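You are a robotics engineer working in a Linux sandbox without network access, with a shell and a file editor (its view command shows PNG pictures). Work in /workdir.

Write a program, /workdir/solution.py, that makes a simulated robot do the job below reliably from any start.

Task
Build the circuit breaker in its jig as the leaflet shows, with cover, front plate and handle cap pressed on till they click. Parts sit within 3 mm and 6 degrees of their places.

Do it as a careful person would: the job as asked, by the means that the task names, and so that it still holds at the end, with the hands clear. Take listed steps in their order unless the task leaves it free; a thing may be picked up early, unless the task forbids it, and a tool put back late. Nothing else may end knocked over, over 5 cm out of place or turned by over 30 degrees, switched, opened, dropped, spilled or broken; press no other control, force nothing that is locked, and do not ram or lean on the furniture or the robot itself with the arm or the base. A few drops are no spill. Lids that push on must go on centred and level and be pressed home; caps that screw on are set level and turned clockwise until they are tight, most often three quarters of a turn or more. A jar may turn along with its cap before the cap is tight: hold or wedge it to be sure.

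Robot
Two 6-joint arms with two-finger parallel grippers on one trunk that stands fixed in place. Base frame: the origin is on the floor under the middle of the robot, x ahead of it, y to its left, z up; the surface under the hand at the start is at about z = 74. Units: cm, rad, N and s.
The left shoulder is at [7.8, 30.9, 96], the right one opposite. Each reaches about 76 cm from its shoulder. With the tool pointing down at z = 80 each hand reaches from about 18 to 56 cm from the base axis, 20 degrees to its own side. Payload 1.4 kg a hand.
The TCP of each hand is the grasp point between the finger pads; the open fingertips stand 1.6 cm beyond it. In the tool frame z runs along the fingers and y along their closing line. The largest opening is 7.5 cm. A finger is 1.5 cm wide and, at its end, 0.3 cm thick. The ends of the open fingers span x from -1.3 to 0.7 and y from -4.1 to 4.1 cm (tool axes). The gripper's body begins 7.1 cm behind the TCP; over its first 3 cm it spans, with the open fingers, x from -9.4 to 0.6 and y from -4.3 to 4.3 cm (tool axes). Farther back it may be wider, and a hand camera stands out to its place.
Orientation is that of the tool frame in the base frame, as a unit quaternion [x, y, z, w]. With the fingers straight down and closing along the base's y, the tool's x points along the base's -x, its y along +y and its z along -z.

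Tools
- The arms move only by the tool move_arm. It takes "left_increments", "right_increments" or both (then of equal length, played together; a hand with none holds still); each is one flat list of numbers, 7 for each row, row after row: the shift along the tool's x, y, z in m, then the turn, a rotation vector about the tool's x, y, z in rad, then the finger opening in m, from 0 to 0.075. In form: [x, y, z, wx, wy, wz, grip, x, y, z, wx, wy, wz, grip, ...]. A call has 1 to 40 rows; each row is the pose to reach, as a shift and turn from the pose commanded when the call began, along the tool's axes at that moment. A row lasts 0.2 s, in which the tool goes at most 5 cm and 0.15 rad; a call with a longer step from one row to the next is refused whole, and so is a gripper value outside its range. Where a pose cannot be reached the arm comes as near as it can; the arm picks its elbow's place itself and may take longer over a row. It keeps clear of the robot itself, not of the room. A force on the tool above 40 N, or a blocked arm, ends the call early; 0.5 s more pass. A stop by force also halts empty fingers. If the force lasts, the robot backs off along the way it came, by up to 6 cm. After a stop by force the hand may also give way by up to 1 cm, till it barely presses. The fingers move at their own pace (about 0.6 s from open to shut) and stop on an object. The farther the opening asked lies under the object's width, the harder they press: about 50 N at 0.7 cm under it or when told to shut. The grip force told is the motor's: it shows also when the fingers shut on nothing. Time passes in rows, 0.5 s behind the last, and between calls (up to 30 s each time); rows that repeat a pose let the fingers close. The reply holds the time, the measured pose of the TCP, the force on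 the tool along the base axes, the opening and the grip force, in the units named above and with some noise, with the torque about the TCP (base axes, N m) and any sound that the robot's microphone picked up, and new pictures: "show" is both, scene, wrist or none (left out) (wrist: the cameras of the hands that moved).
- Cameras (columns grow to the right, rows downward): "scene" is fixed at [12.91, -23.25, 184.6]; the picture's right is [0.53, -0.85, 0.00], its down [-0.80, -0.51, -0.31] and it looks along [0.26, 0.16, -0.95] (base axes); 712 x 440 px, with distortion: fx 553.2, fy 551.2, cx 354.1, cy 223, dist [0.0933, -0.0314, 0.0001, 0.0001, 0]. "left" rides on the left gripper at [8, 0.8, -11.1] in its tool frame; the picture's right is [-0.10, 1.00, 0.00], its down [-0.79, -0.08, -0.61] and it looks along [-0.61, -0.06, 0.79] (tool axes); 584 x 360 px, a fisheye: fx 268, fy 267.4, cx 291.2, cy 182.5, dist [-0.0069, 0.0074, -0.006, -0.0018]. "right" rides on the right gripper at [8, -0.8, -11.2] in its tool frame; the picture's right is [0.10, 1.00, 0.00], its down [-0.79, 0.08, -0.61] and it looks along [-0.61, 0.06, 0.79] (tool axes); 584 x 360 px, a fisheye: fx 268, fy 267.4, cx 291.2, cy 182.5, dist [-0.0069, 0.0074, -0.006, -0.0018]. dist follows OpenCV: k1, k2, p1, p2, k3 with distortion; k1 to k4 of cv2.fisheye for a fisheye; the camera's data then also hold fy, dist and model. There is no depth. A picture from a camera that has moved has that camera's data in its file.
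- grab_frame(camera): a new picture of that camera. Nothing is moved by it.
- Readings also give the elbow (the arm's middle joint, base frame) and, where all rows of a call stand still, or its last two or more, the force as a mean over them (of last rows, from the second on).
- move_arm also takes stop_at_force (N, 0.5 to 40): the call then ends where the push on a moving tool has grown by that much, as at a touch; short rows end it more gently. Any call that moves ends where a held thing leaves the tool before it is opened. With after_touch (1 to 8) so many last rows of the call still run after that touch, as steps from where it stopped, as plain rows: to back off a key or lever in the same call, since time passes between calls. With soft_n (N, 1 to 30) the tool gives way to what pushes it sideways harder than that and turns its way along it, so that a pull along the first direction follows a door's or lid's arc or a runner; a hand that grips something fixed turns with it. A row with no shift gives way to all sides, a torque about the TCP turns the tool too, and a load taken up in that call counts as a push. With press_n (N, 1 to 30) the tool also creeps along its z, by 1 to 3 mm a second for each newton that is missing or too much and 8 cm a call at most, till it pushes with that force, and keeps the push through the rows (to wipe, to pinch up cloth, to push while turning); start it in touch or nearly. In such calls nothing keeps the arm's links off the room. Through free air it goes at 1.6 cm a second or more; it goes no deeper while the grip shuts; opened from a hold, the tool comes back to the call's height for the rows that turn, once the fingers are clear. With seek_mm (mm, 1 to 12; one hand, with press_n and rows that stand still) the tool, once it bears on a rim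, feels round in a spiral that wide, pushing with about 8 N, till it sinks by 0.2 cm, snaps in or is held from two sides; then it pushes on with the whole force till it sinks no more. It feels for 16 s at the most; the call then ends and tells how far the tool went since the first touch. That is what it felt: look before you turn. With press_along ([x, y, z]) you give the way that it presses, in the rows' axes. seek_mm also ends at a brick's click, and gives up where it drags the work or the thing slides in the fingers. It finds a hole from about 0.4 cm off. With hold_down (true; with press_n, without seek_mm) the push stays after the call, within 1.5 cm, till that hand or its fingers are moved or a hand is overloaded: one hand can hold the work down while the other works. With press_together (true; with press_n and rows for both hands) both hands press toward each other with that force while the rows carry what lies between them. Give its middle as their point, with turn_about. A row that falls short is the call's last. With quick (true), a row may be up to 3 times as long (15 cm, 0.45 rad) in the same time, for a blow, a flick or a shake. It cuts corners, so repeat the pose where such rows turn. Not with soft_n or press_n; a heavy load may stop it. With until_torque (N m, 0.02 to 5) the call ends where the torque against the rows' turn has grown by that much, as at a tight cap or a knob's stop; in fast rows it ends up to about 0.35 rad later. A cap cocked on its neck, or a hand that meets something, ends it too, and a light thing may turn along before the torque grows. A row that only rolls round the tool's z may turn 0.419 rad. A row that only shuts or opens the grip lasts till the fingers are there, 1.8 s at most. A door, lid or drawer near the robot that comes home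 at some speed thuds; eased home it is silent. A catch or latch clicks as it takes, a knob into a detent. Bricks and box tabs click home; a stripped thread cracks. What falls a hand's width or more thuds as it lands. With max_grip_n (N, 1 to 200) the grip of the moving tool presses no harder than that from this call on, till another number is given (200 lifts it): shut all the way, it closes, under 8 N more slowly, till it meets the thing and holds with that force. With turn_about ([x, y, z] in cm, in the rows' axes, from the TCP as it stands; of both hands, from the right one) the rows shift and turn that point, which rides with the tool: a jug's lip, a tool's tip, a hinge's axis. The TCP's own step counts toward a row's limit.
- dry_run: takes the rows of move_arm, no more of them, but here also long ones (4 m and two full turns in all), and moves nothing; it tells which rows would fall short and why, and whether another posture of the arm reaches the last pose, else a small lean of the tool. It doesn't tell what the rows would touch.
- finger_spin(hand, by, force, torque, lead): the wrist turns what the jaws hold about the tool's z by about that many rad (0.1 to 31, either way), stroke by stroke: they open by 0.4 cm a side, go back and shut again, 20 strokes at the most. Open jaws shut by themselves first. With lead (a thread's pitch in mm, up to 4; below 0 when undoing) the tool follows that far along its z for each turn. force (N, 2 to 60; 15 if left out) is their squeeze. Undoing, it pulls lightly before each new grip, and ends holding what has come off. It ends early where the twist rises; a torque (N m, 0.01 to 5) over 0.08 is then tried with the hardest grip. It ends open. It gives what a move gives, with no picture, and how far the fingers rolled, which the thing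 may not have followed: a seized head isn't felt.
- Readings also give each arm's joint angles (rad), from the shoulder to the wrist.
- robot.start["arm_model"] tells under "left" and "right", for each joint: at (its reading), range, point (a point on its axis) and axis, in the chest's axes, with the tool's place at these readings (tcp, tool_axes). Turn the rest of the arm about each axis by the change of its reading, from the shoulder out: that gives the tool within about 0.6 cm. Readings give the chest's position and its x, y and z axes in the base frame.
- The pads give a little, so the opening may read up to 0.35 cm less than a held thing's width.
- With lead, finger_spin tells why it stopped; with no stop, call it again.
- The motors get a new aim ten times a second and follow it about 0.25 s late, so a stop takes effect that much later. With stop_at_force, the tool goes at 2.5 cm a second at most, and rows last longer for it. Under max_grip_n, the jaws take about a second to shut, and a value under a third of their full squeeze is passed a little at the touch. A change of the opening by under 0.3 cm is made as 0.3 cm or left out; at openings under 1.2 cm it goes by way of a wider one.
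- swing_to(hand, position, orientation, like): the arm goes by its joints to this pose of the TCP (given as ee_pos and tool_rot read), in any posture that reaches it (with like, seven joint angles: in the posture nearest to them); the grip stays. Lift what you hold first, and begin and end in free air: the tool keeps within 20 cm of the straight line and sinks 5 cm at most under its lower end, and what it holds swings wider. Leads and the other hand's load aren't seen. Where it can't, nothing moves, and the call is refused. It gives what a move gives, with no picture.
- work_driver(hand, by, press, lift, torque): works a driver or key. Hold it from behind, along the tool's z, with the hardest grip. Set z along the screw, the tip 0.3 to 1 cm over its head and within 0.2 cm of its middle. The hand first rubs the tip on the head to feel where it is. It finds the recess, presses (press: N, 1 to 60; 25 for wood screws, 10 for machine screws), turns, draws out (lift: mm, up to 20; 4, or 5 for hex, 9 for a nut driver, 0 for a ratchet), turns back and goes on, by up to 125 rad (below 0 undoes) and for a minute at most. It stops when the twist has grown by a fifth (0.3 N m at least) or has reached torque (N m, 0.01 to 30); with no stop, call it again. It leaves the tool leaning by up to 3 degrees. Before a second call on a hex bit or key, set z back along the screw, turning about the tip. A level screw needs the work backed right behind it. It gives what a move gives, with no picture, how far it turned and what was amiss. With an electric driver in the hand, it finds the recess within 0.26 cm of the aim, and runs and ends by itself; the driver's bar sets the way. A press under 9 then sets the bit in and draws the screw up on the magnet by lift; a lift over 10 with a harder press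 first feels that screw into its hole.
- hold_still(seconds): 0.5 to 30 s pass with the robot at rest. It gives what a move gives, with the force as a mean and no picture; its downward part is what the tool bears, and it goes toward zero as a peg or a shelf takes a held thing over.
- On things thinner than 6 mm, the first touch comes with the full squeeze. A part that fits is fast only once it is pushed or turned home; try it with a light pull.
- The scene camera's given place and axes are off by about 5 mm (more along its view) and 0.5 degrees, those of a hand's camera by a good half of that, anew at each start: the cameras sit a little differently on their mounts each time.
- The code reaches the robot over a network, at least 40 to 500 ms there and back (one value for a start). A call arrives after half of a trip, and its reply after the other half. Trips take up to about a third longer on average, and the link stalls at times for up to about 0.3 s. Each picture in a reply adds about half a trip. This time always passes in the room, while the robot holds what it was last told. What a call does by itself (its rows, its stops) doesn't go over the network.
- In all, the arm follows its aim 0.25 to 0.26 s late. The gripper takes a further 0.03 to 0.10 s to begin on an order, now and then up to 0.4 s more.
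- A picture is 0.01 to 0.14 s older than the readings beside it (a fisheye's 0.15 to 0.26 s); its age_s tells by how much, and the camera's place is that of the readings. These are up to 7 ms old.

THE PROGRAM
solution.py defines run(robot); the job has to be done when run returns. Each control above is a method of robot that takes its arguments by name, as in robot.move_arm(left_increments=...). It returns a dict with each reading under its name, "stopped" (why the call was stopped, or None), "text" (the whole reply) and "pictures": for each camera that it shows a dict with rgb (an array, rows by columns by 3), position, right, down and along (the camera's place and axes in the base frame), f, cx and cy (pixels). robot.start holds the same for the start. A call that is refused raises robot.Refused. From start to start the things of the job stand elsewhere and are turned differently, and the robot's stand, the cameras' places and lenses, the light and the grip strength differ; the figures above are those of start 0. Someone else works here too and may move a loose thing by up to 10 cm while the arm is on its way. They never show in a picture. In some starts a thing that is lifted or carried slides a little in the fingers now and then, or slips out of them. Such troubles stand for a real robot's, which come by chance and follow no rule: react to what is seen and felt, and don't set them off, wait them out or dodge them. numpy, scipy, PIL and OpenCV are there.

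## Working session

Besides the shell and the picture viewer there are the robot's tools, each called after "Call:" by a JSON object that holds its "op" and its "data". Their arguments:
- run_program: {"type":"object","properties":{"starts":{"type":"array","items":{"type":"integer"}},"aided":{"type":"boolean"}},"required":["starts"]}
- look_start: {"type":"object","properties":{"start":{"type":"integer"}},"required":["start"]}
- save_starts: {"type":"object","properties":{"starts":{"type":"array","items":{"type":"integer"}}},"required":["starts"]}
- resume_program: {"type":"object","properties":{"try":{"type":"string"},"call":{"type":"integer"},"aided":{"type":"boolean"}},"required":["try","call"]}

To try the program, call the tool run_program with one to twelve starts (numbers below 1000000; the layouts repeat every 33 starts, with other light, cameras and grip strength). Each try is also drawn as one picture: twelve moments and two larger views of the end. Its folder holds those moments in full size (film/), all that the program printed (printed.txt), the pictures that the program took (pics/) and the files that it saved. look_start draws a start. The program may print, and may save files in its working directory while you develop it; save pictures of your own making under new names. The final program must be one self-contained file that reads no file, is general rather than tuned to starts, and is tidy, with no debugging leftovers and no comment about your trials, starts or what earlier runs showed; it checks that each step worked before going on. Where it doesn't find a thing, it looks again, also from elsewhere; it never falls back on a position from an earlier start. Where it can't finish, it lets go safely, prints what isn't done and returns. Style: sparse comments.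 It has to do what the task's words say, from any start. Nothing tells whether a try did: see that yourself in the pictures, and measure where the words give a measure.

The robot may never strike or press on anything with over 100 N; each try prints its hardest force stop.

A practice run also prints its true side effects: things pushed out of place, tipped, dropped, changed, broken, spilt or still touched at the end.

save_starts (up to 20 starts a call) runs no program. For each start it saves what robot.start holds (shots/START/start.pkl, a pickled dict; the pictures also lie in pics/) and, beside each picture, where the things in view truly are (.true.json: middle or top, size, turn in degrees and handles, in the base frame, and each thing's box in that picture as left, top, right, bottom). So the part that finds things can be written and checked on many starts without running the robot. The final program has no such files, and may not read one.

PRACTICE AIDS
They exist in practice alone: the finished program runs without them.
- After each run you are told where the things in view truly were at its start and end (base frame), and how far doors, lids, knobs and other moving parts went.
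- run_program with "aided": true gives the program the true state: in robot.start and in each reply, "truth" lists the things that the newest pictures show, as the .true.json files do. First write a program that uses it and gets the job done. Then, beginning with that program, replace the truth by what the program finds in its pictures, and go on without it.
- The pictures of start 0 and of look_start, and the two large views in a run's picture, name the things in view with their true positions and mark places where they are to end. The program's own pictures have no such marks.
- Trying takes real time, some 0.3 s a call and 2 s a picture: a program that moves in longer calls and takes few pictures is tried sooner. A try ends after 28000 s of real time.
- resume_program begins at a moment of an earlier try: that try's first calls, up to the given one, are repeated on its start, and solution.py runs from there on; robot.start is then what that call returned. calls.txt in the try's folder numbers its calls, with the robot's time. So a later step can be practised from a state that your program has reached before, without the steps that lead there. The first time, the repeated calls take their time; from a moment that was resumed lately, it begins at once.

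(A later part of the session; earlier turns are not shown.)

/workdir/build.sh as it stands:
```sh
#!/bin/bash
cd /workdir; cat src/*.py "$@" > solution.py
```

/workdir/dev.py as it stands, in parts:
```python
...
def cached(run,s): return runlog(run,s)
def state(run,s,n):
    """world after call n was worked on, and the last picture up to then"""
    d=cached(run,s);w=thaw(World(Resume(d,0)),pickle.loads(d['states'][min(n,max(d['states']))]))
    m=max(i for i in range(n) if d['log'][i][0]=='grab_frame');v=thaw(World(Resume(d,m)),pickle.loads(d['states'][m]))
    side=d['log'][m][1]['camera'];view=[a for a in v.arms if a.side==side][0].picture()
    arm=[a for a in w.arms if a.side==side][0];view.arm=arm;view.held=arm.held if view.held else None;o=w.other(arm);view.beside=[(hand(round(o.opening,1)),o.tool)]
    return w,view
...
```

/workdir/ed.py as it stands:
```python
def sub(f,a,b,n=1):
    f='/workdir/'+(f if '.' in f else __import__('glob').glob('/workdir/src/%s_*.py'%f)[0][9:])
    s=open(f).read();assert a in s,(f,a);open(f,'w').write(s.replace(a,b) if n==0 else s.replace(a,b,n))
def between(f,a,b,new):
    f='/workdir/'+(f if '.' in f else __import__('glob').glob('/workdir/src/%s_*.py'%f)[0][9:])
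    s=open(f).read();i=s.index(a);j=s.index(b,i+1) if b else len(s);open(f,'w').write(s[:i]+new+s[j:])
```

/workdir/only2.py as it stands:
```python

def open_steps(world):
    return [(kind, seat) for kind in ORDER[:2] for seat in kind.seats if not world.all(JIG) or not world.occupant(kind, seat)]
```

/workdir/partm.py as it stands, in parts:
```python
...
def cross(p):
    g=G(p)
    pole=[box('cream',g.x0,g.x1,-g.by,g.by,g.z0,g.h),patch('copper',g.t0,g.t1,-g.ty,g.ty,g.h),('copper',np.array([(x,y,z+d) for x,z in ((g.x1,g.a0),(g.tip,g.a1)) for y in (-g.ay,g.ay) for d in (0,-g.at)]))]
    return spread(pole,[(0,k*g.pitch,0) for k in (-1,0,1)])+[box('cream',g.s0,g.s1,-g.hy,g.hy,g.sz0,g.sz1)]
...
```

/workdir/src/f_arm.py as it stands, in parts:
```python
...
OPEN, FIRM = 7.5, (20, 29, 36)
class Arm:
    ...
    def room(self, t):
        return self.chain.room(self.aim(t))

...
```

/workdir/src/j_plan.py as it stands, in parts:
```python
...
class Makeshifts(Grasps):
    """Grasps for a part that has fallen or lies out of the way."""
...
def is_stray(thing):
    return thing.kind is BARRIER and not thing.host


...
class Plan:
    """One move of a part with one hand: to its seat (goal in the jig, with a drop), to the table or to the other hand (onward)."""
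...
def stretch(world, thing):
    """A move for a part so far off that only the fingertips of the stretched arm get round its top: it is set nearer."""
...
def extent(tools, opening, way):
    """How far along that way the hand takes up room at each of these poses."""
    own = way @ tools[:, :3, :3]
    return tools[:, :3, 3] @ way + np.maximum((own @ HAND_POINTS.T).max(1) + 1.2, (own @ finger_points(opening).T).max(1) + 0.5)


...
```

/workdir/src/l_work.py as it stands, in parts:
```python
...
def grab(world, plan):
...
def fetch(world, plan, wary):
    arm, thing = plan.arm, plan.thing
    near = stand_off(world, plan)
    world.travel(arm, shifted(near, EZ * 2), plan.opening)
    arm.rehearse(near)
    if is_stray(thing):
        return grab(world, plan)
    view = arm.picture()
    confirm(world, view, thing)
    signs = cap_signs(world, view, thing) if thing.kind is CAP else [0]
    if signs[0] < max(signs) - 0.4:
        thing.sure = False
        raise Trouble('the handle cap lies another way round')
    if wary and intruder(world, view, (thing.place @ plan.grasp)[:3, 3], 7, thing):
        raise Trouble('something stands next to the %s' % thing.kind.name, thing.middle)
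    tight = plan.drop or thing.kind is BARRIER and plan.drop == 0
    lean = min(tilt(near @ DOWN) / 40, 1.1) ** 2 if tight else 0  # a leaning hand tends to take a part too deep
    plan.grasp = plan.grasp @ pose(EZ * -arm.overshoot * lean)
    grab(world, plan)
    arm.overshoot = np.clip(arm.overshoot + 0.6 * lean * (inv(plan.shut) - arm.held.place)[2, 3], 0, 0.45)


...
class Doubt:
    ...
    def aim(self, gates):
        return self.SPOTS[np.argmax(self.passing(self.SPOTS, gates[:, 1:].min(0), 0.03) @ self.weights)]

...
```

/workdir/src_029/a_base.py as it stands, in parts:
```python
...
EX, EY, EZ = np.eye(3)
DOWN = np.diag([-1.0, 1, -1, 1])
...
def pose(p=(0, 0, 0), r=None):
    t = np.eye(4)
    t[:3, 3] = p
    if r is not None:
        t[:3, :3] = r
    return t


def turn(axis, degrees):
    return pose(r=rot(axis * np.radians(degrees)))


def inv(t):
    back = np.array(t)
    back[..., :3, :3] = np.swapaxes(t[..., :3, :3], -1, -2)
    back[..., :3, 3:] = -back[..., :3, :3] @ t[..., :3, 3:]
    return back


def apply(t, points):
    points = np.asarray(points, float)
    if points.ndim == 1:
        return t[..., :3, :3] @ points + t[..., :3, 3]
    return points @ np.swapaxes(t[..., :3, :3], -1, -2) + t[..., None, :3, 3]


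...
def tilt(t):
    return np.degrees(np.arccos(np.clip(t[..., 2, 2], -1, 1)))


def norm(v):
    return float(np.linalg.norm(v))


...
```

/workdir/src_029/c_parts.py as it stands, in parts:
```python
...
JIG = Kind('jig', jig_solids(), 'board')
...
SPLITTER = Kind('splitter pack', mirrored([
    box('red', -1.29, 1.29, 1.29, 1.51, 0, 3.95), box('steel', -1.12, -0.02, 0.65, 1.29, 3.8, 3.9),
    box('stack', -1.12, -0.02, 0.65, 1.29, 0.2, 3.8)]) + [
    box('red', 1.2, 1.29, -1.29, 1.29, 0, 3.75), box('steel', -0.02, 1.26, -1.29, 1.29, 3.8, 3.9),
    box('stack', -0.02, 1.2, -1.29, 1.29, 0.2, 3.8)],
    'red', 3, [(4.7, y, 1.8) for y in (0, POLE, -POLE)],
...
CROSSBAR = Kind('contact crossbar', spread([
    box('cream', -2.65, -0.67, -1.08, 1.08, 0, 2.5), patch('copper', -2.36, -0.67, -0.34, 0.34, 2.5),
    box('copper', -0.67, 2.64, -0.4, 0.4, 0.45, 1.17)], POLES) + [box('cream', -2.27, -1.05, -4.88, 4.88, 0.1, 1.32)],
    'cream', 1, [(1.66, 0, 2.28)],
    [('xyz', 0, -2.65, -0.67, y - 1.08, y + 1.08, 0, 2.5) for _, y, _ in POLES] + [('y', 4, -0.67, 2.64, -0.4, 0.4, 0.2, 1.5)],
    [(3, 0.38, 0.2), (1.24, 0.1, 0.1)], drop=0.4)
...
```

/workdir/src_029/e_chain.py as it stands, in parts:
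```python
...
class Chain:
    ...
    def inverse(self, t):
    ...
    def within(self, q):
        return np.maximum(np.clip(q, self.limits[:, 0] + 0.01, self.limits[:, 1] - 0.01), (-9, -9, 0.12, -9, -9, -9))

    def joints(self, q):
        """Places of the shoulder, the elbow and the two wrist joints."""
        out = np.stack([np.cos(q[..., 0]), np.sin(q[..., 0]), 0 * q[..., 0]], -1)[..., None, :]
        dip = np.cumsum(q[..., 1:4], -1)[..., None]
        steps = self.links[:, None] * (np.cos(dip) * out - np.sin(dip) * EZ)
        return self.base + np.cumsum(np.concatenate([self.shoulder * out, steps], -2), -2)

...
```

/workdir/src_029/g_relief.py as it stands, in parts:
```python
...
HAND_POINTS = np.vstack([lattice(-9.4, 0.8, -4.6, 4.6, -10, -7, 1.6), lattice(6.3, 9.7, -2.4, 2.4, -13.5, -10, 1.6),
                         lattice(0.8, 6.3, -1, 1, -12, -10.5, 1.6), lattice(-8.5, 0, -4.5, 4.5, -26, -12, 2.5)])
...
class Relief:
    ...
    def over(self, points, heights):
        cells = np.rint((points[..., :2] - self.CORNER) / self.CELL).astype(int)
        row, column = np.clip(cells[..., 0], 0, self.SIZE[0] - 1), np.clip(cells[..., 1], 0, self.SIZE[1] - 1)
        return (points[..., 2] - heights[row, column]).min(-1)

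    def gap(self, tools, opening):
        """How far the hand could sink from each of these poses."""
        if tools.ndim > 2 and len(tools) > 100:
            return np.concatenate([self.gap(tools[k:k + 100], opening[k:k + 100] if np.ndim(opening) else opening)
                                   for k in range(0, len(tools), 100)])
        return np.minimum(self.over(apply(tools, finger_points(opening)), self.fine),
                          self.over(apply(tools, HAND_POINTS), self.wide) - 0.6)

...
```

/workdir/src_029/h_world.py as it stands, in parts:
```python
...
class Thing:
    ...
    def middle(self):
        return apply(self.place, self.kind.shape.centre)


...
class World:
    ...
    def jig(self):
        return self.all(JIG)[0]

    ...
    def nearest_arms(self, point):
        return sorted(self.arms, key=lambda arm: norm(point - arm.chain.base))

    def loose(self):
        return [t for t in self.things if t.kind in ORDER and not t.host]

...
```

```bash
cd /workdir && cat > e1.py <<'E'
from ed import *
between('j','def stretch(world, thing):','def extent(tools, opening, way):','''def stretch(world, thing):
    """A move for a part so far off that only the fingertips of the stretched arm get round its top: it is set nearer."""
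    arm, kind, place, opening = world.nearest_arms(thing.middle)[0], thing.kind, thing.place, OPEN - 0.5
    relief, others, points = world.relief(), world.relief([thing]), apply(place, kind.shape.marks)
    top, (x, y, _) = np.r_[thing.middle[:2], points[:, 2].max() - 0.5], thing.middle - arm.chain.base
    bearing = np.degrees(np.arctan2(y, x))
    shifts = np.array([pose(turn(EZ, bearing + a)[:3, 0] * -far) for far in range(10, 2, -1) for a in (0, 20, -20, 40, -40)])
    shifts = shifts[others.over(apply(shifts, points), others.wide) > -0.3]
    for ahead, yaw, lean in itertools.product(np.arange(0.6, -0.9, -0.1), (0, 15, -15, 30, -30), range(45, 66)):
        tool = pose(top) @ turn(EZ, bearing + yaw) @ pose(EX * ahead) @ turn(EY, -lean) @ DOWN @ pose(EZ * -1.63)
        if len(shifts) and arm.chain.room(arm.aim(tool) + (0, 0, 0.15, 0, 0, 0)) > 0 and relief.gap(tool, opening) > -0.15:
            for shift in shifts[(others.gap(shifts @ tool, opening) > -0.15) & (arm.room(shifts @ tool) > 0)]:
                grasp = (inv(place) @ tool)[None]
                return Plan(30, thing, arm, Makeshifts(kind, grasp, grasp, 0.6, opening, 0, np.zeros(1)), 0, opening, shift @ place)
    return Plan(np.inf, thing)


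''')
E
python3 e1.py; ./build.sh devlog.py only2.py; ./py <<'E'
import dev;dev.LOUD=False
for s,n in ((13,164),(46,241),(13,200)):
    w,v=state(31,s,n)
    t=[t for t in w.loose() if t.kind is SPLITTER][0]
    import time;t0=time.time()
    p=stretch(w,t);print(time.time()-t0,p.cost)
    if np.isinf(p.cost): continue
    tool=t.place@p.grasp
    print(apply(tool,(0,0,1.63)),t.middle,tilt(tool@DOWN),p.goal[:3,3],p.arm.aim(tool),w.relief().gap(tool,7))
E
awk '$1>=176 && $1<=190' runs/034_start13/say.txt | cut -c1-200
```

```text
0.9195187091827393 30
[78.06 16.64 77.45] [78.75 16.51 75.97] 59.99999999999999 [68.91 18.34 74.  ] [-0.17 -0.03  0.15  0.43 -0.02  0.01] -0.14621787876077974
0.928887128829956 30
[78.   16.55 77.45] [78.68 16.42 75.97] 59.99999999999999 [68.85 18.25 74.  ] [-0.17 -0.03  0.16  0.42 -0.02  0.  ] -0.14621787876077974
0.032562971115112305 30
[77.03 18.36 76.52] [76.44 18.46 75.51] 56.0 [66.12 14.32 75.51] [-0.15 -0.07  0.21  0.48 -0.02  0.01] 0.3817490135808953
176    rehearsed [-0.1  -0.01 -0.02]
177    sight 0.97+0.49 [ 0.86  0.08 -0.06] 9.5
177 TROUBLE something stands next to the splitter pack
179    still there? trip unit [68.24  6.36 76.16] 1.27 [0.76]
179    still there? splitter pack [79.78 16.3  75.97] 1.71 [0.74]
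179    looked; missing []
179 MARK 2
181    astray splitter pack 1.66 [78.79 16.26 75.97] [0. 0. 1.] | 1.34 [78.93 16.23 75.98] [-0.  0. -1.] | 1.39 [78.76 16.26 75.97] [0. 0. 1.] | 1.12 [78.46 16.47 75.97] [0. 0. 1.] | 1.76 [78.98 16.21
181 splitter pack [70.14 17.88 74.  ] spli [79. 16.] Lx59/59>[70. 18.]=30.0
183    rehearsed [ 0.09 -0.04  0.05]
184    sight 0.97+0.71 [-0.1   0.29  0.09] -0.1
184    solved [-0.01  0.   -0.03] [ 0.08 -0.02  0.  ]
185    at [0.2  0.26 0.18] [-0.01  0.09  0.08] [-3.   1.2 -0.2]
186    at [-0.28 -0.08 -0.08] [-0.08 -0.18 -0.26] [-4.8  1.1  2. ]
187    grip 0.00 of 0.60
188 TROUBLE the fingers missed the splitter pack
190    still there? trip unit [68.23  6.37 76.16] 1.27 [0.79]
190    still there? splitter pack [78.9  16.5  75.97] -0.44 [0.16]
190    looked; missing []
190 MARK 3
```

Call:
{"op": "resume_program", "data": {"try": "031_start13", "call": 164}}

```text
start 13: the program ran to its end; ended at 648 s after 58 calls; force stops 0; side effects: none; picture: runs/035_start13/film.png
truly, at the start (base frame, cm): fixed contact middle [41.9, 28.5, 75.7], turned -78.0 degrees; splitter pack middle [56.9, 18.7, 76.0], turned -30.0 degrees; trip unit middle [68.2, 7.6, 76.2], turned -166.0 degrees; fixed contact middle [38.4, 5.5, 75.7], turned -25.0 degrees; splitter pack middle [42.1, -2.8, 76.0], turned -107.0 degrees; trip unit middle [68.4, -19.0, 76.2], turned 102.0 degrees; fixed contact middle [60.4, 10.0, 75.7], turned -131.0 degrees; splitter pack middle [78.7, 18.0, 76.0], turned -42.0 degrees; trip unit middle [38.5, -22.4, 76.2], turned 4.0 degrees; contact crossbar middle [44.0, 19.4, 75.3], turned 5.0 degrees; toggle mechanism middle [42.0, 37.2, 77.8], turned 28.0 degrees; alarm switch middle [40.0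, -11.2, 75.1], turned 126.0 degrees; shunt release middle [47.1, -48.0, 75.1], turned 76.0 degrees; phase barrier middle [51.1, 29.0, 77.3], turned 0.0 degrees; phase barrier middle [53.7, 29.0, 77.3], turned 0.0 degrees; phase barrier middle [56.3, 29.0, 77.3], turned 0.0 degrees
truly, at the end (base frame, cm): fixed contact middle [60.2, -1.6, 77.0], turned -90.0 degrees; splitter pack middle [59.7, -1.6, 77.8], turned -90.0 degrees; trip unit middle [68.2, 7.6, 76.2], turned -166.0 degrees; fixed contact middle [60.2, -5.1, 77.0], turned -90.0 degrees; splitter pack middle [59.8, -5.1, 77.8], turned -90.0 degrees; trip unit middle [68.4, -19.0, 76.2], turned 102.0 degrees; fixed contact middle [60.2, -8.4, 77.0], turned -90.0 degrees; splitter pack middle [78.7, 18.0, 76.0], turned -42.0 degrees; trip unit middle [38.5, -22.4, 76.2], turned 4.0 degrees; contact crossbar middle [44.0, 19.4, 75.3], turned 5.0 degrees; toggle mechanism middle [42.0, 37.2, 77.8], turned 28.0 degrees; alarm switch middle [40.0, -11.2, 75.1], turned 126.0 degrees; shunt release middle [47.1, -48.0, 75.1], turned 76.0 degrees; phase barrier middle [51.1, 29.0, 77.3], turned 0.0 degrees; phase barrier middle [53.7, 29.0, 77.3], turned 0.0 degrees; phase barrier middle [56.3, 29.0, 77.3], turned 0.0 degrees
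resumed 031_start13 164
170 TROUBLE something stands next to the splitter pack
174 TROUBLE the splitter pack cannot be taken hold of where it lies
178 TROUBLE the splitter pack cannot be taken hold of where it lies
182 TROUBLE the splitter pack cannot be taken hold of where it lies
186 TROUBLE the splitter pack cannot be taken hold of where it lies
190 TROUBLE the splitter pack cannot be taken hold of where it lies
194 TROUBLE the splitter pack cannot be taken hold of where it lies
198 TROUBLE the splitter pack cannot be taken hold of where it lies
202 TROUBLE the splitter pack cannot be taken hold of where it lies
213 TROUBLE the fingers do not get down round the splitter pack
217 TROUBLE the splitter pack cannot be taken hold of where it lies
221 TROUBLE the splitter pack cannot be taken hold of where it lies
Stopped: the splitter pack cannot be taken hold of where it lies. Not fitted: splitter pack.
calls 222 pictures 24 real 220 cpu 80 MB 169
```

```bash
cd /workdir && awk '$1>=164 && $1<=214' runs/035_start13/say.txt | grep -v -E "trip unit|looked|MARK" | cut -c1-170
```

```text
164 splitter pack [68.91 18.34 74.  ] spli [79. 17.] Lx60/60>[69. 18.]=30.0
167    rehearsed [ 0.17 -0.11  0.48]
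168    rehearsed [-0.05 -0.16 -0.45]
169    rehearsed [ 0.04  0.18 -0.01]
170    sight 0.98+0.48 [1.35 0.02 0.1 ] 10.7
170 TROUBLE something stands next to the splitter pack
172    still there? splitter pack [80.03 16.55 75.97] 1.73 [0.76]
174    astray splitter pack 1.69 [78.88 16.25 75.97] [0. 0. 1.] | 1.36 [78.84 16.26 75.97] [0. 0. 1.] | 1.31 [78.85 16.46 75.97] [0. 0. 1.] | 1.39 [78.93 16.25 75.98] [-0
174 TROUBLE the splitter pack cannot be taken hold of where it lies
176    still there? splitter pack [79.12 16.2  75.97] 1.75 [0.75]
178    astray splitter pack 1.64 [78.87 16.34 75.97] [0. 0. 1.] | 1.36 [78.83 16.34 75.97] [0. 0. 1.] | 1.30 [78.99 16.32 75.98] [-0.  0. -1.] | 1.15 [78.76 16.49 75.97] 
178 TROUBLE the splitter pack cannot be taken hold of where it lies
180    still there? splitter pack [79.08 16.28 75.97] 1.75 [0.78]
182    astray splitter pack 1.63 [78.97 16.55 75.97] [0. 0. 1.] | 1.33 [78.77 16.6  75.98] [-0.  0. -1.] | 1.15 [78.63 16.76 75.97] [0. 0. 1.] | 1.01 [78.41 16.83 75.98] 
182 TROUBLE the splitter pack cannot be taken hold of where it lies
184    still there? splitter pack [79.13 16.3  75.97] 1.76 [0.77]
186    astray splitter pack 1.70 [78.9  16.4  75.97] [0. 0. 1.] | 1.37 [78.81 16.41 75.97] [0. 0. 1.] | 1.11 [78.38 16.67 75.97] [0. 0. 1.] | 1.36 [78.94 16.39 75.98] [-0
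186 TROUBLE the splitter pack cannot be taken hold of where it lies
188    still there? splitter pack [79.04 16.27 75.97] 1.75 [0.79]
190    astray splitter pack 1.71 [78.89 16.52 75.97] [0. 0. 1.] | 1.16 [78.44 16.77 75.97] [0. 0. 1.] | 1.38 [78.84 16.52 75.97] [0. 0. 1.] | 1.36 [79.02 16.5  75.98] [-0
190 TROUBLE the splitter pack cannot be taken hold of where it lies
192    still there? splitter pack [79.04 16.36 75.97] 1.77 [0.77]
194    astray splitter pack 1.72 [78.9  16.4  75.97] [0. 0. 1.] | 1.11 [78.56 16.61 75.97] [0. 0. 1.] | 1.40 [78.95 16.4  75.98] [-0.  0. -1.] | 0.92 [78.25 16.7  75.98] 
194 TROUBLE the splitter pack cannot be taken hold of where it lies
196    still there? splitter pack [79.01 16.2  75.97] 1.75 [0.78]
198    astray splitter pack 1.69 [78.86 16.31 75.97] [0. 0. 1.] | 1.31 [78.76 16.33 75.98] [-0.  0. -1.] | 1.38 [78.8  16.31 75.97] [0. 0. 1.] | 1.14 [78.54 16.51 75.97] 
198 TROUBLE the splitter pack cannot be taken hold of where it lies
200    still there? splitter pack [79.01 16.17 75.97] 1.74 [0.75]
202    astray splitter pack 1.33 [78.36 17.1  75.97] [0. 0. 1.] | 1.64 [78.87 16.41 75.97] [0. 0. 1.] | 1.40 [78.86 16.41 75.97] [0. 0. 1.] | 1.29 [78.73 16.44 75.98] [-0
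202 TROUBLE the splitter pack cannot be taken hold of where it lies
204    still there? splitter pack [78.96 16.25 75.97] 1.80 [0.77]
206    astray splitter pack 1.73 [78.88 16.54 75.97] [0. 0. 1.] | 1.08 [78.49 16.78 75.97] [0. 0. 1.] | 1.35 [78.85 16.54 75.97] [0. 0. 1.] | 1.36 [78.96 16.53 75.98] [-0
206 splitter pack [68.89 18.24 74.  ] spli [79. 16.] Lx61/61>[69. 18.]=30.0
208    rehearsed [-0.08  0.02  0.08]
209    sight 0.96+0.49 [ 1.21 -0.14 -0.11] 11.0
210    at [ 3.38  0.63 -1.14] [-0.59  4.8   1.01] [-2.6  0.8  7.4]
211    at [ 3.77  0.61 -1.32] [-0.44  5.05  1.05] [-3.   0.8  8.2]
212    at [ 3.91  0.87 -1.54] [-0.75  5.04  0.97] [-7.   1.2 10.2]
213    at [ 3.84  0.76 -1.4 ] [-0.61  5.11  0.75] [-6.3  1.4  8. ]
213 TROUBLE the fingers do not get down round the splitter pack
```

```bash
cd /workdir && cat > e1.py <<'E'
from ed import *
sub('j',"np.arange(0.6, -0.9, -0.1)","np.arange(0.6, -1.4, -0.1)")
sub('j',"relief.gap(tool, opening) > -0.15","relief.gap(tool, opening) > -0.45")
sub('j',"others.gap(shifts @ tool, opening) > -0.15","others.gap(shifts @ tool, opening) > -0.45")
sub('l',"    if is_stray(thing):\n        return grab(world, plan)","    if is_stray(thing) or type(plan.grasps) is Makeshifts:\n        return grab(world, plan)")
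E
python3 e1.py; ./build.sh devlog.py only2.py; ./py <<'E'
import dev;dev.LOUD=False
for s,n in ((13,164),(46,241),(13,200)):
    w,v=state(31,s,n)
    t=[t for t in w.loose() if t.kind is SPLITTER][0]
    import time;t0=time.time()
    p=stretch(w,t);print(time.time()-t0,p.cost)
    if np.isinf(p.cost): continue
    tool=t.place@p.grasp
    print(apply(tool,(0,0,1.63)),t.middle,tilt(tool@DOWN),p.goal[:3,3],p.arm.aim(tool),w.relief().gap(tool,7))
E
```

```text
0.7761814594268799 30
[78.25 16.6  77.45] [78.75 16.51 75.97] 61.0 [68.91 18.34 74.  ] [-0.17 -0.04  0.18  0.39 -0.02  0.01] -0.4275042489236256
0.7694220542907715 30
[78.19 16.51 77.45] [78.68 16.42 75.97] 61.0 [68.85 18.25 74.  ] [-0.17 -0.04  0.19  0.38 -0.02  0.  ] -0.4275042489236256
0.032541751861572266 30
[77.03 18.36 76.52] [76.44 18.46 75.51] 56.0 [66.12 14.32 75.51] [-0.15 -0.07  0.21  0.48 -0.02  0.01] 0.3817490135808953
```

Call:
{"op": "resume_program", "data": {"try": "031_start13", "call": 164}}

```text
start 13: the program ran to its end; ended at 797 s after 105 calls; force stops 0; side effects: none; picture: runs/036_start13/film.png
truly, at the start (base frame, cm): fixed contact middle [41.9, 28.5, 75.7], turned -78.0 degrees; splitter pack middle [56.9, 18.7, 76.0], turned -30.0 degrees; trip unit middle [68.2, 7.6, 76.2], turned -166.0 degrees; fixed contact middle [38.4, 5.5, 75.7], turned -25.0 degrees; splitter pack middle [42.1, -2.8, 76.0], turned -107.0 degrees; trip unit middle [68.4, -19.0, 76.2], turned 102.0 degrees; fixed contact middle [60.4, 10.0, 75.7], turned -131.0 degrees; splitter pack middle [78.7, 18.0, 76.0], turned -42.0 degrees; trip unit middle [38.5, -22.4, 76.2], turned 4.0 degrees; contact crossbar middle [44.0, 19.4, 75.3], turned 5.0 degrees; toggle mechanism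 middle [42.0, 37.2, 77.8], turned 28.0 degrees; alarm switch middle [40.0, -11.2, 75.1], turned 126.0 degrees; shunt release middle [47.1, -48.0, 75.1], turned 76.0 degrees; phase barrier middle [51.1, 29.0, 77.3], turned 0.0 degrees; phase barrier middle [53.7, 29.0, 77.3], turned 0.0 degrees; phase barrier middle [56.3, 29.0, 77.3], turned 0.0 degrees
truly, at the end (base frame, cm): fixed contact middle [60.2, -1.6, 77.0], turned -90.0 degrees; splitter pack middle [59.7, -1.6, 77.8], turned -90.0 degrees; trip unit middle [68.2, 7.6, 76.2], turned -166.0 degrees; fixed contact middle [60.2, -5.0, 77.0], turned -90.0 degrees; splitter pack middle [59.8, -4.9, 77.8], turned -90.0 degrees; trip unit middle [68.4, -19.0, 76.2], turned 102.0 degrees; fixed contact middle [60.2, -8.4, 77.0], turned -90.0 degrees; splitter pack middle [59.7, -8.4, 77.8], turned -90.0 degrees; trip unit middle [38.5, -22.4, 76.2], turned 4.0 degrees; contact crossbar middle [44.0, 19.4, 75.3], turned 5.0 degrees; toggle mechanism middle [42.0, 37.2, 77.8], turned 28.0 degrees; alarm switch middle [40.0, -11.2, 75.1], turned 126.0 degrees; shunt release middle [47.1, -48.0, 75.1], turned 76.0 degrees; phase barrier middle [51.1, 29.0, 77.3], turned 0.0 degrees; phase barrier middle [53.7, 29.0, 77.3], turned 0.0 degrees; phase barrier middle [56.3, 29.0, 77.3], turned 0.0 degrees
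resumed 031_start13 164
199 TROUBLE the fingers do not get down round the splitter pack
219 TROUBLE something stands next to the splitter pack
The circuit breaker is built.
calls 269 pictures 28 real 299 cpu 30 MB 243
```

```bash
cd /workdir && awk '$1>=164 && $1<=250' runs/036_start13/say.txt | grep -v -E "trip unit|looked|MARK|peck" | cut -c1-170
```

```text
164 splitter pack [68.91 18.34 74.  ] spli [79. 17.] Lx61/61>[69. 18.]=30.0
167    rehearsed [-0.2  -0.16 -0.45]
168    rehearsed [ 0.06  0.06 -0.45]
169    rehearsed [ 0.27 -0.04  1.2 ]
170    at [-0.08 -0.    0.07] [-0.09 -0.25  0.08] [ 1.8  0.3 -0.1]
171    grip 2.59 of 0.60
172    held 0.27 [0. 0. 0.] [0. 0. 0.] bias -0.06
174    rehearsed [-0.36  0.07 -0.27]
175    rehearsed [-0.13  0.03 -0.22]
176    still 0.75 of 0.75
177    down [ 0.06 -0.08 -0.13] [-2.2  0.4  2.3]
190    astray splitter pack 1.47 [69.21 17.87 75.97] [0. 0. 1.] | 1.26 [69.24 17.88 75.98] [-0.  0. -1.] | 0.89 [68.96 17.78 75.97] [0. 0. 1.] | 0.81 [69.2  17.93 75.98] 
190 splitter pack [41. 11. 74.] spli [69. 18.] Ly50/50>[41. 11.]=9.6
193    rehearsed [0.38 0.03 0.64]
194    rehearsed [ 0.23 -0.08  0.35]
195    sight 0.75+0.82 [ 0.06 -0.47 -0.01] 6.7
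195    solved [-0. -0. -0.] [0.01 0.   0.  ]
196    at [ 0.71  2.23 -0.69] [-4.81 -0.01  3.93] [-6.8 -0.2 10.5]
197    at [ 1.09  2.72 -0.97] [-5.52  0.41  5.37] [-10.1   0.   13.5]
198    at [ 1.    2.5  -0.87] [-5.03  0.65  4.91] [-9.8  1.5 13.4]
199    at [ 1.    2.77 -0.92] [-5.28  1.19  5.1 ] [-10.1   0.3  12.8]
199 TROUBLE the fingers do not get down round the splitter pack
204    still there? splitter pack [69.   17.76 75.97] 1.64 [0.79 0.74]
214    astray splitter pack 1.57 [69.15 17.82 75.97] [0. 0. 1.] | 1.33 [69.24 17.84 75.98] [-0.  0. -1.] | 0.89 [69.1  17.79 75.97] [0. 0. 1.] | 0.73 [68.94 18.03 75.97] 
214 splitter pack [41. 11. 74.] spli [69. 18.] Ly60/60>[41. 11.]=11.0
217    rehearsed [-0.11 -0.29 -0.45]
218    rehearsed [ 0.    0.02 -0.38]
219    sight 0.53+0.81 [-0.1  -0.33  0.04] -0.5
219    solved [-0.    0.   -0.01] [0.05 0.04 0.  ]
219 TROUBLE something stands next to the splitter pack
224    still there? splitter pack [68.99 17.78 75.97] 1.63 [0.78 0.74]
234    astray splitter pack 1.55 [69.15 17.84 75.97] [0. 0. 1.] | 1.35 [69.17 17.86 75.98] [-0.  0. -1.] | 0.83 [68.93 18.09 75.97] [0. 0. 1.] | 0.92 [69.15 17.86 75.97] 
234 splitter pack [41. 11. 74.] spli [69. 18.] Ly60/60>[41. 11.]=11.3
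237    rehearsed [-0.05 -0.06 -0.14]
238    sight 0.49+0.79 [-0.08 -0.29  0.02] -0.6
238    solved [-0.  0. -0.] [0.03 0.02 0.  ]
239    at [ 0.33  0.07 -0.02] [0.55 1.28 0.06] [-3.5  1.5 -0.1]
240    at [-0.23 -0.12 -0.04] [ 0.71  0.7  -0.28] [-0.8  1.   1. ]
241    grip 2.89 of 3.02
242    held 0.76 [-0.22  0.01  0.05] [ 0.   -0.05 -0.04] bias -0.05
244    rehearsed [-0.18  0.03 -0.4 ]
245    still 0.94 of 0.94
246    down [ 0.29 -0.06  0.27] [-1.3  0.5  4.9]
249 splitter pack [ 4.7 -3.4  1.8] spli [41. 11.] Ry30/30d1.2=5.1
```

```bash
cd /workdir && ./py <<'E'
import dev;dev.LOUD=False
w,v=state(36,13,196)
a=w.arms[0]
d=cached(36,13)
for n in (194,195,196,197):
    name,kw,r=d['log'][n]
    print(n,name,r.get('left_ee_pos'),r.get('left_joint angles'),r.get('stopped'),r.get('left_wrist_force'))
print(a.q,a.chain.room(a.q),a.tool.round(2))
rel=w.relief()
P=apply(a.tool,HAND_POINTS)
h=np.array([rel.over(p[None],rel.wide) for p in P]);k=h.argmin();print(h[k],P[k],HAND_POINTS[k])
print(a.chain.joints(a.q))
for t in w.things: 
    if norm(t.middle-a.tool[:3,3])<25: print(t.kind.name,t.middle)
E
ls runs/036_start13/pics | tr '\n' ' '
```

```text
194 grab_frame None None None None
195 move_arm [65.55, 18.85, 75.85] [0.344, 1.491, 0.0, 0.384, 0.826, 2.361, 0.799] None [-6.8, -0.2, 10.5]
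196 move_arm [64.89, 18.93, 75.75] [0.349, 1.454, 0.0, 0.464, 0.806, 2.367, 0.792] None [-10.1, 0.0, 13.5]
197 move_arm [65.13, 18.85, 75.75] [0.346, 1.468, 0.0, 0.429, 0.819, 2.356, 0.794] None [-9.8, 1.5, 13.4]
[-0.34 -0.08  0.14  1.07 -0.79 -0.8 ] -0.1595731834422865 [[-0.55 -0.64  0.55 65.68]
 [-0.35  0.76  0.54 17.7 ]
 [-0.76  0.11 -0.64 76.  ]
 [ 0.    0.    0.    1.  ]]
0.7431497580520272 [56.44  7.07 74.74] [  9.7  -2.4 -10. ]
[[ 7.9  29.33 96.01]
 [32.68 20.44 98.05]
 [56.37 11.93 96.47]
 [59.33 10.87 89.77]]
handle cap [43.75  5.85 74.65]
contact crossbar [44.15 18.61 75.25]
trip unit [68.28  6.33 76.16]
rack [55.35 28.29 75.  ]
phase barrier [51.45 28.21 77.3 ]
phase barrier [54.05 28.26 77.3 ]
phase barrier [56.65 28.32 77.3 ]
phase barrier [59.25 28.38 77.3 ]
fixed contact [59.93 -6.36 76.97]
fixed contact [60.01 -2.99 76.97]
splitter pack [59.25 -6.39 77.77]
splitter pack [59.31 -2.91 77.77]
splitter pack [69.   17.76 75.97]
197_left.json 197_left.png 206_left.json 206_left.png 210_left.json 210_left.png 218_left.json 218_left.png 220_left.json 220_left.png 222_left.json 222_left.png 225_right.json 225_right.png 231_left.json 231_left.png 238_left.json 238_left.png 241_right.json 241_right.png 244_left.json 244_left.png 247_left.json 247_left.png 249_left.json 249_left.png 252_right.json 252_right.png 258_left.json 258_left.png 260_left.json 260_left.png 263_right.json 263_right.png 266_left.json 266_left.png 268_left.json 268_left.png 271_left.json 271_left.png 274_right.json 274_right.png 278_left.json 278_left.png 283_left.json 283_left.png 286_left.json 286_left.png 294_right.json 294_right.png 297_right.json 297_right.png 301_right.json 301_right.png 304_left.json 304_left.png 309_right.json 309_right.png 
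```

```bash
cd /workdir && ./py <<'E'
import dev;dev.LOUD=False
d=cached(36,13)
for n in (192,193,195,196,197,198):
    name,kw,r=d['log'][n]
    if name!='move_arm': continue
    F=np.array(r['left_wrist_force']);M=np.array(r['left_moment'])
    print(n,F,M,'nearest point of line',np.cross(F,M)/(F@F)*100,r['left_ee_pos'],r['text'][:0])
w,v=state(36,13,196)
a=w.arms[0]
print(w.jig.middle, apply(w.jig.place,JIG.shape.points).min(0),apply(w.jig.place,JIG.shape.points).max(0))
print('command',a.command.round(2), a.reading.round(2))
print(a.chain.inverse(a.command),a.q)
print(d['log'][195][2]['text'][:600])
E
```

```text
192 [ 1.4 -0.8  0.8] [ 0.   -0.04  0.01] nearest point of line [ 0.74 -0.43 -1.73] [65.99, 17.27, 83.29] 
193 [ 2.3 -0.4  1. ] [-0.03  0.06 -0.06] nearest point of line [-0.56  1.67  1.95] [65.84, 17.16, 83.0] 
195 [-6.8 -0.2 10.5] [-0.23 -0.08 -0.16] nearest point of line [ 0.56 -2.24  0.32] [65.55, 18.85, 75.85] 
196 [-10.1   0.   13.5] [-0.3  -0.11 -0.2 ] nearest point of line [ 0.52 -2.14  0.39] [64.89, 18.93, 75.75] 
197 [-9.8  1.5 13.4] [-0.26 -0.13 -0.13] nearest point of line [ 0.56 -1.71  0.6 ] [65.13, 18.85, 75.75] 
198 [-10.1   0.3  12.8] [-0.26 -0.2  -0.17] nearest point of line [ 0.94 -1.9   0.79] [64.93, 19.04, 75.78] 
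[54.64 -6.26 75.81] [ 44.97 -14.83  74.  ] [64.31  2.3  77.62]
command [[-0.59 -0.63  0.5  65.08]
 [-0.35  0.76  0.54 18.66]
 [-0.72  0.15 -0.68 72.08]
 [ 0.    0.    0.    1.  ]] [[-0.56 -0.65  0.52 65.55]
 [-0.34  0.75  0.57 18.85]
 [-0.76  0.14 -0.64 75.85]
 [ 0.    0.    0.    1.  ]]
[-0.34  0.05  0.    1.11 -0.74 -0.81] [-0.34 -0.08  0.14  1.07 -0.79 -0.8 ]
time_s: 567.4
left_ee_pos: [65.55, 18.85, 75.85]
left_tool_rot: [-0.286, 0.858, 0.207, 0.373]
left_wrist_force: [-6.8, -0.2, 10.5]
left_moment: [-0.23, -0.08, -0.16]
left_opening: 5.86
left_finger_force: 0.0
left_joint angles: [0.344, 1.491, 0.0, 0.384, 0.826, 2.361, 0.799]
left_elbow: [32.7, 20.51, 98.09]
right_ee_pos: [22.54, -56.11, 97.99]
right_tool_rot: [0.498, 0.866, 0.008, 0.046]
right_wrist_force: [2.1, -1.0, 0.7]
right_moment: [-0.03, 0.06, 0.0]
right_opening: 4.78
right_finger_force: 0.0
right_joint angles: [-1.038, 0.241, 0.0, 1.545, 1.283, 1.51, 0.007]
right_elbow: [10.22, -37.21, 
```

View /workdir/runs/036_start13/pics/220_left.png

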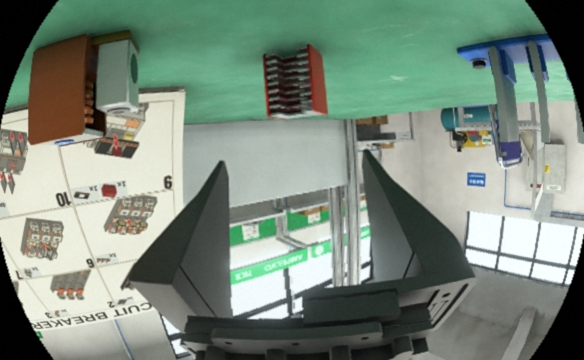

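```bash
cd /workdir && cat > e1.py <<'E'
from ed import *
sub('e',"""        return np.maximum(np.clip(q, self.limits[:, 0] + 0.01, self.limits[:, 1] - 0.01), (-9, -9, 0.12, -9, -9, -9))""",
"""        bend = np.maximum(0.12 - q[..., 2:3], 0) * (0, -0.5, 1, -0.5, 0, 0)
        return np.clip(q + bend, self.limits[:, 0] + 0.01, self.limits[:, 1] - 0.01)""")
sub('j',"for far in range(10, 2, -1)","for far in range(16, 2, -1)")
E
python3 e1.py; grep -n "within(" src/*.py | cut -c1-160; ./build.sh devlog.py only2.py; echo "031_start46 241" > resume.txt
```

```text
src/e_chain.py:45:    def within(self, q):
src/f_arm.py:71:        path = np.vstack([self.chain.inverse(self.command), self.chain.within(path)])
src/g_relief.py:82:            if chain.room(across).min() > least and relief.air(arm, arm.true(chain.within(across))).min() > 1.5:
src/g_relief.py:83:                return chain.within(np.vstack([arm.line(start, tops[0]), across, arm.line(tops[1], goal)]))
```

Call:
{"op": "resume_program", "data": {"try": "031_start46", "call": 241}}

```text
start 46: the program ran to its end; ended at 858 s after 60 calls; force stops 0; side effects: none; picture: runs/037_start46/film.png
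truly, at the start (base frame, cm): fixed contact middle [41.9, 28.5, 75.7], turned -78.0 degrees; splitter pack middle [56.9, 18.7, 76.0], turned -30.0 degrees; trip unit middle [68.2, 7.6, 76.2], turned -166.0 degrees; fixed contact middle [38.4, 5.5, 75.7], turned -25.0 degrees; splitter pack middle [42.1, -2.8, 76.0], turned -107.0 degrees; trip unit middle [68.4, -19.0, 76.2], turned 102.0 degrees; fixed contact middle [60.4, 10.0, 75.7], turned -131.0 degrees; splitter pack middle [78.7, 18.0, 76.0], turned -42.0 degrees; trip unit middle [38.5, -22.4, 76.2], turned 4.0 degrees; contact crossbar middle [44.0, 19.4, 75.3], turned 5.0 degrees; toggle mechanism middle [42.0, 37.2, 77.8], turned 28.0 degrees; alarm switch middle [40.0, -11.2, 75.1], turned 126.0 degrees; shunt release middle [47.1, -48.0, 75.1], turned 76.0 degrees; phase barrier middle [51.1, 29.0, 77.3], turned 0.0 degrees; phase barrier middle [53.7, 29.0, 77.3], turned 0.0 degrees; phase barrier middle [56.3, 29.0, 77.3], turned 0.0 degrees
truly, at the end (base frame, cm): fixed contact middle [60.2, -1.6, 77.0], turned -90.0 degrees; splitter pack middle [59.7, -1.6, 77.8], turned -90.0 degrees; trip unit middle [68.2, 7.6, 76.2], turned -166.0 degrees; fixed contact middle [60.1, -4.9, 77.0], turned -90.0 degrees; splitter pack middle [59.8, -4.9, 77.8], turned -90.0 degrees; trip unit middle [68.4, -19.0, 76.2], turned 102.0 degrees; fixed contact middle [60.2, -8.3, 77.0], turned -90.0 degrees; splitter pack middle [59.8, -8.4, 77.8], turned -90.0 degrees; trip unit middle [38.5, -22.4, 76.2], turned 4.0 degrees; contact crossbar middle [40.2, 23.4, 75.3], turned 9.0 degrees; toggle mechanism middle [42.0, 37.2, 77.8], turned 28.0 degrees; alarm switch middle [40.0, -11.2, 75.1], turned 126.0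 degrees; shunt release middle [47.1, -48.0, 75.1], turned 76.0 degrees; phase barrier middle [51.1, 29.0, 77.3], turned 0.0 degrees; phase barrier middle [53.7, 29.0, 77.3], turned 0.0 degrees; phase barrier middle [56.3, 29.0, 77.3], turned 0.0 degrees
resumed 031_start46 241
The circuit breaker is built.
calls 301 pictures 14 real 170 cpu 21 MB 242
```

```bash
cd /workdir && awk '$1>=241 && $1<=275' runs/037_start46/say.txt | grep -v -E "looked|MARK|peck" | cut -c1-150; ./py <<'E'
import dev;dev.LOUD=False
w,v=state(31,46,244)
print([(t.kind.name,t.middle.round(1)) for t in w.things if t.kind is CROSSBAR])
E
ls runs/031_start46/film | head -20 | tr '\n' ' '
```

```text
241 splitter pack [68.85 18.25 74.  ] spli [79. 16.] Lx61/61>[69. 18.]=30.0
244    rehearsed [ 0.09 -0.02  0.46]
245    rehearsed [-0.01 -0.14  0.01]
246    at [0.71 0.17 0.22] [0.01 0.68 0.16] [ 2.7 -0.1  0.3]
247    at [ 0.13 -0.02 -0.01] [-0.11  0.26 -0.  ] [-3.8  1.3  0.6]
248    grip 2.59 of 0.60
249    held 0.37 [-0.11 -0.03 -0.05] [ 0.02 -0.   -0.02] bias -0.06
251    rehearsed [-0.22 -0.08 -0.23]
252    still 0.53 of 0.53
253    down [ 0.07  0.   -0.16] [-4.6  0.9  2.8]
266    astray splitter pack 1.42 [69.17 17.89 75.97] [0. 0. 1.] | 1.19 [69.18 17.9  75.98] [-0.  0. -1.] | 0.99 [69.14 17.92 75.97] [0. 0. 1.] | 0.93 
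266 splitter pack [41. 11. 74.] spli [69. 18.] Lx40/40>[41. 11.]=9.0
269    rehearsed [ 0.4  -0.06  0.66]
270    rehearsed [-0.03  0.06 -0.33]
271    sight 1.09+0.78 [-0.26 -0.06  0.16] -5.8
271    solved [-0.01  0.   -0.02] [ 0.11 -0.03  0.  ]
272    at [-0.18  0.02 -0.23] [ 0.07 -0.35  0.04] [-2.1  0.8  0.8]
273    grip 2.59 of 2.58
274    held 0.56 [-0.19  0.06 -0.04] [-0.04 -0.05  0.13] bias -0.03
[('contact crossbar', array([44.1, 18.6, 75.3]))]
00_0s.png 01_29s.png 02_62s.png 03_132s.png 04_171s.png 05_245s.png 06_300s.png 07_371s.png 08_465s.png 09_583s.png 10_728s.png 11_880s.png 
```

View /workdir/runs/031_start46/film.png

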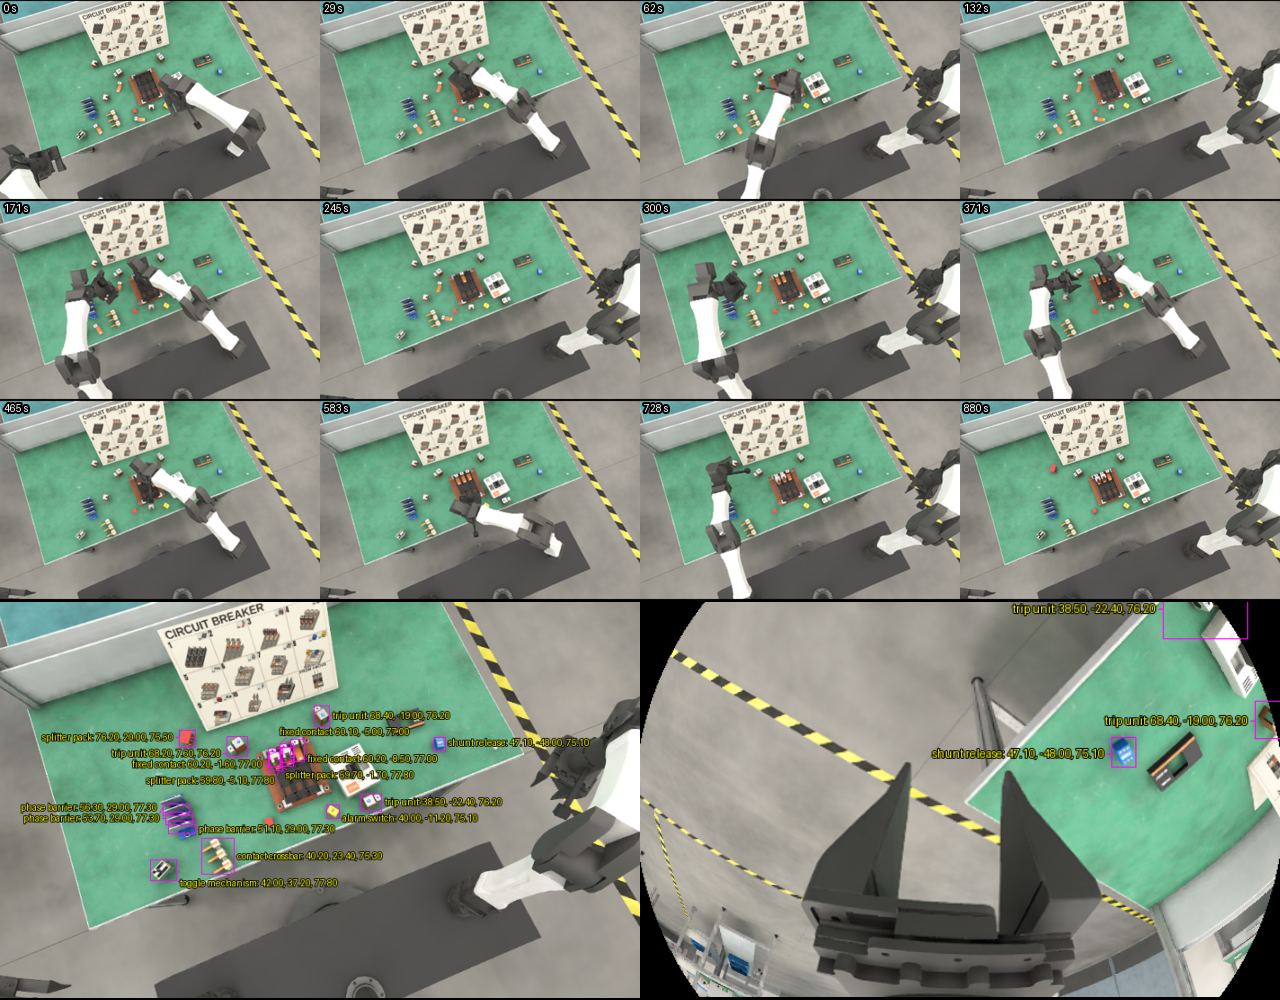

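```bash
cd /workdir && rm -f resume.txt && python3 final.py solution.py && wc solution.py && cp -r src src_038 && grep -n -i -E "say\(|mark\(|# dev|open\(|pickle" solution.py | head
```

```text
unused in lying {'rest'}
undefined set()
lines 2674 longest 141
  2673  18109 140311 solution.py
```

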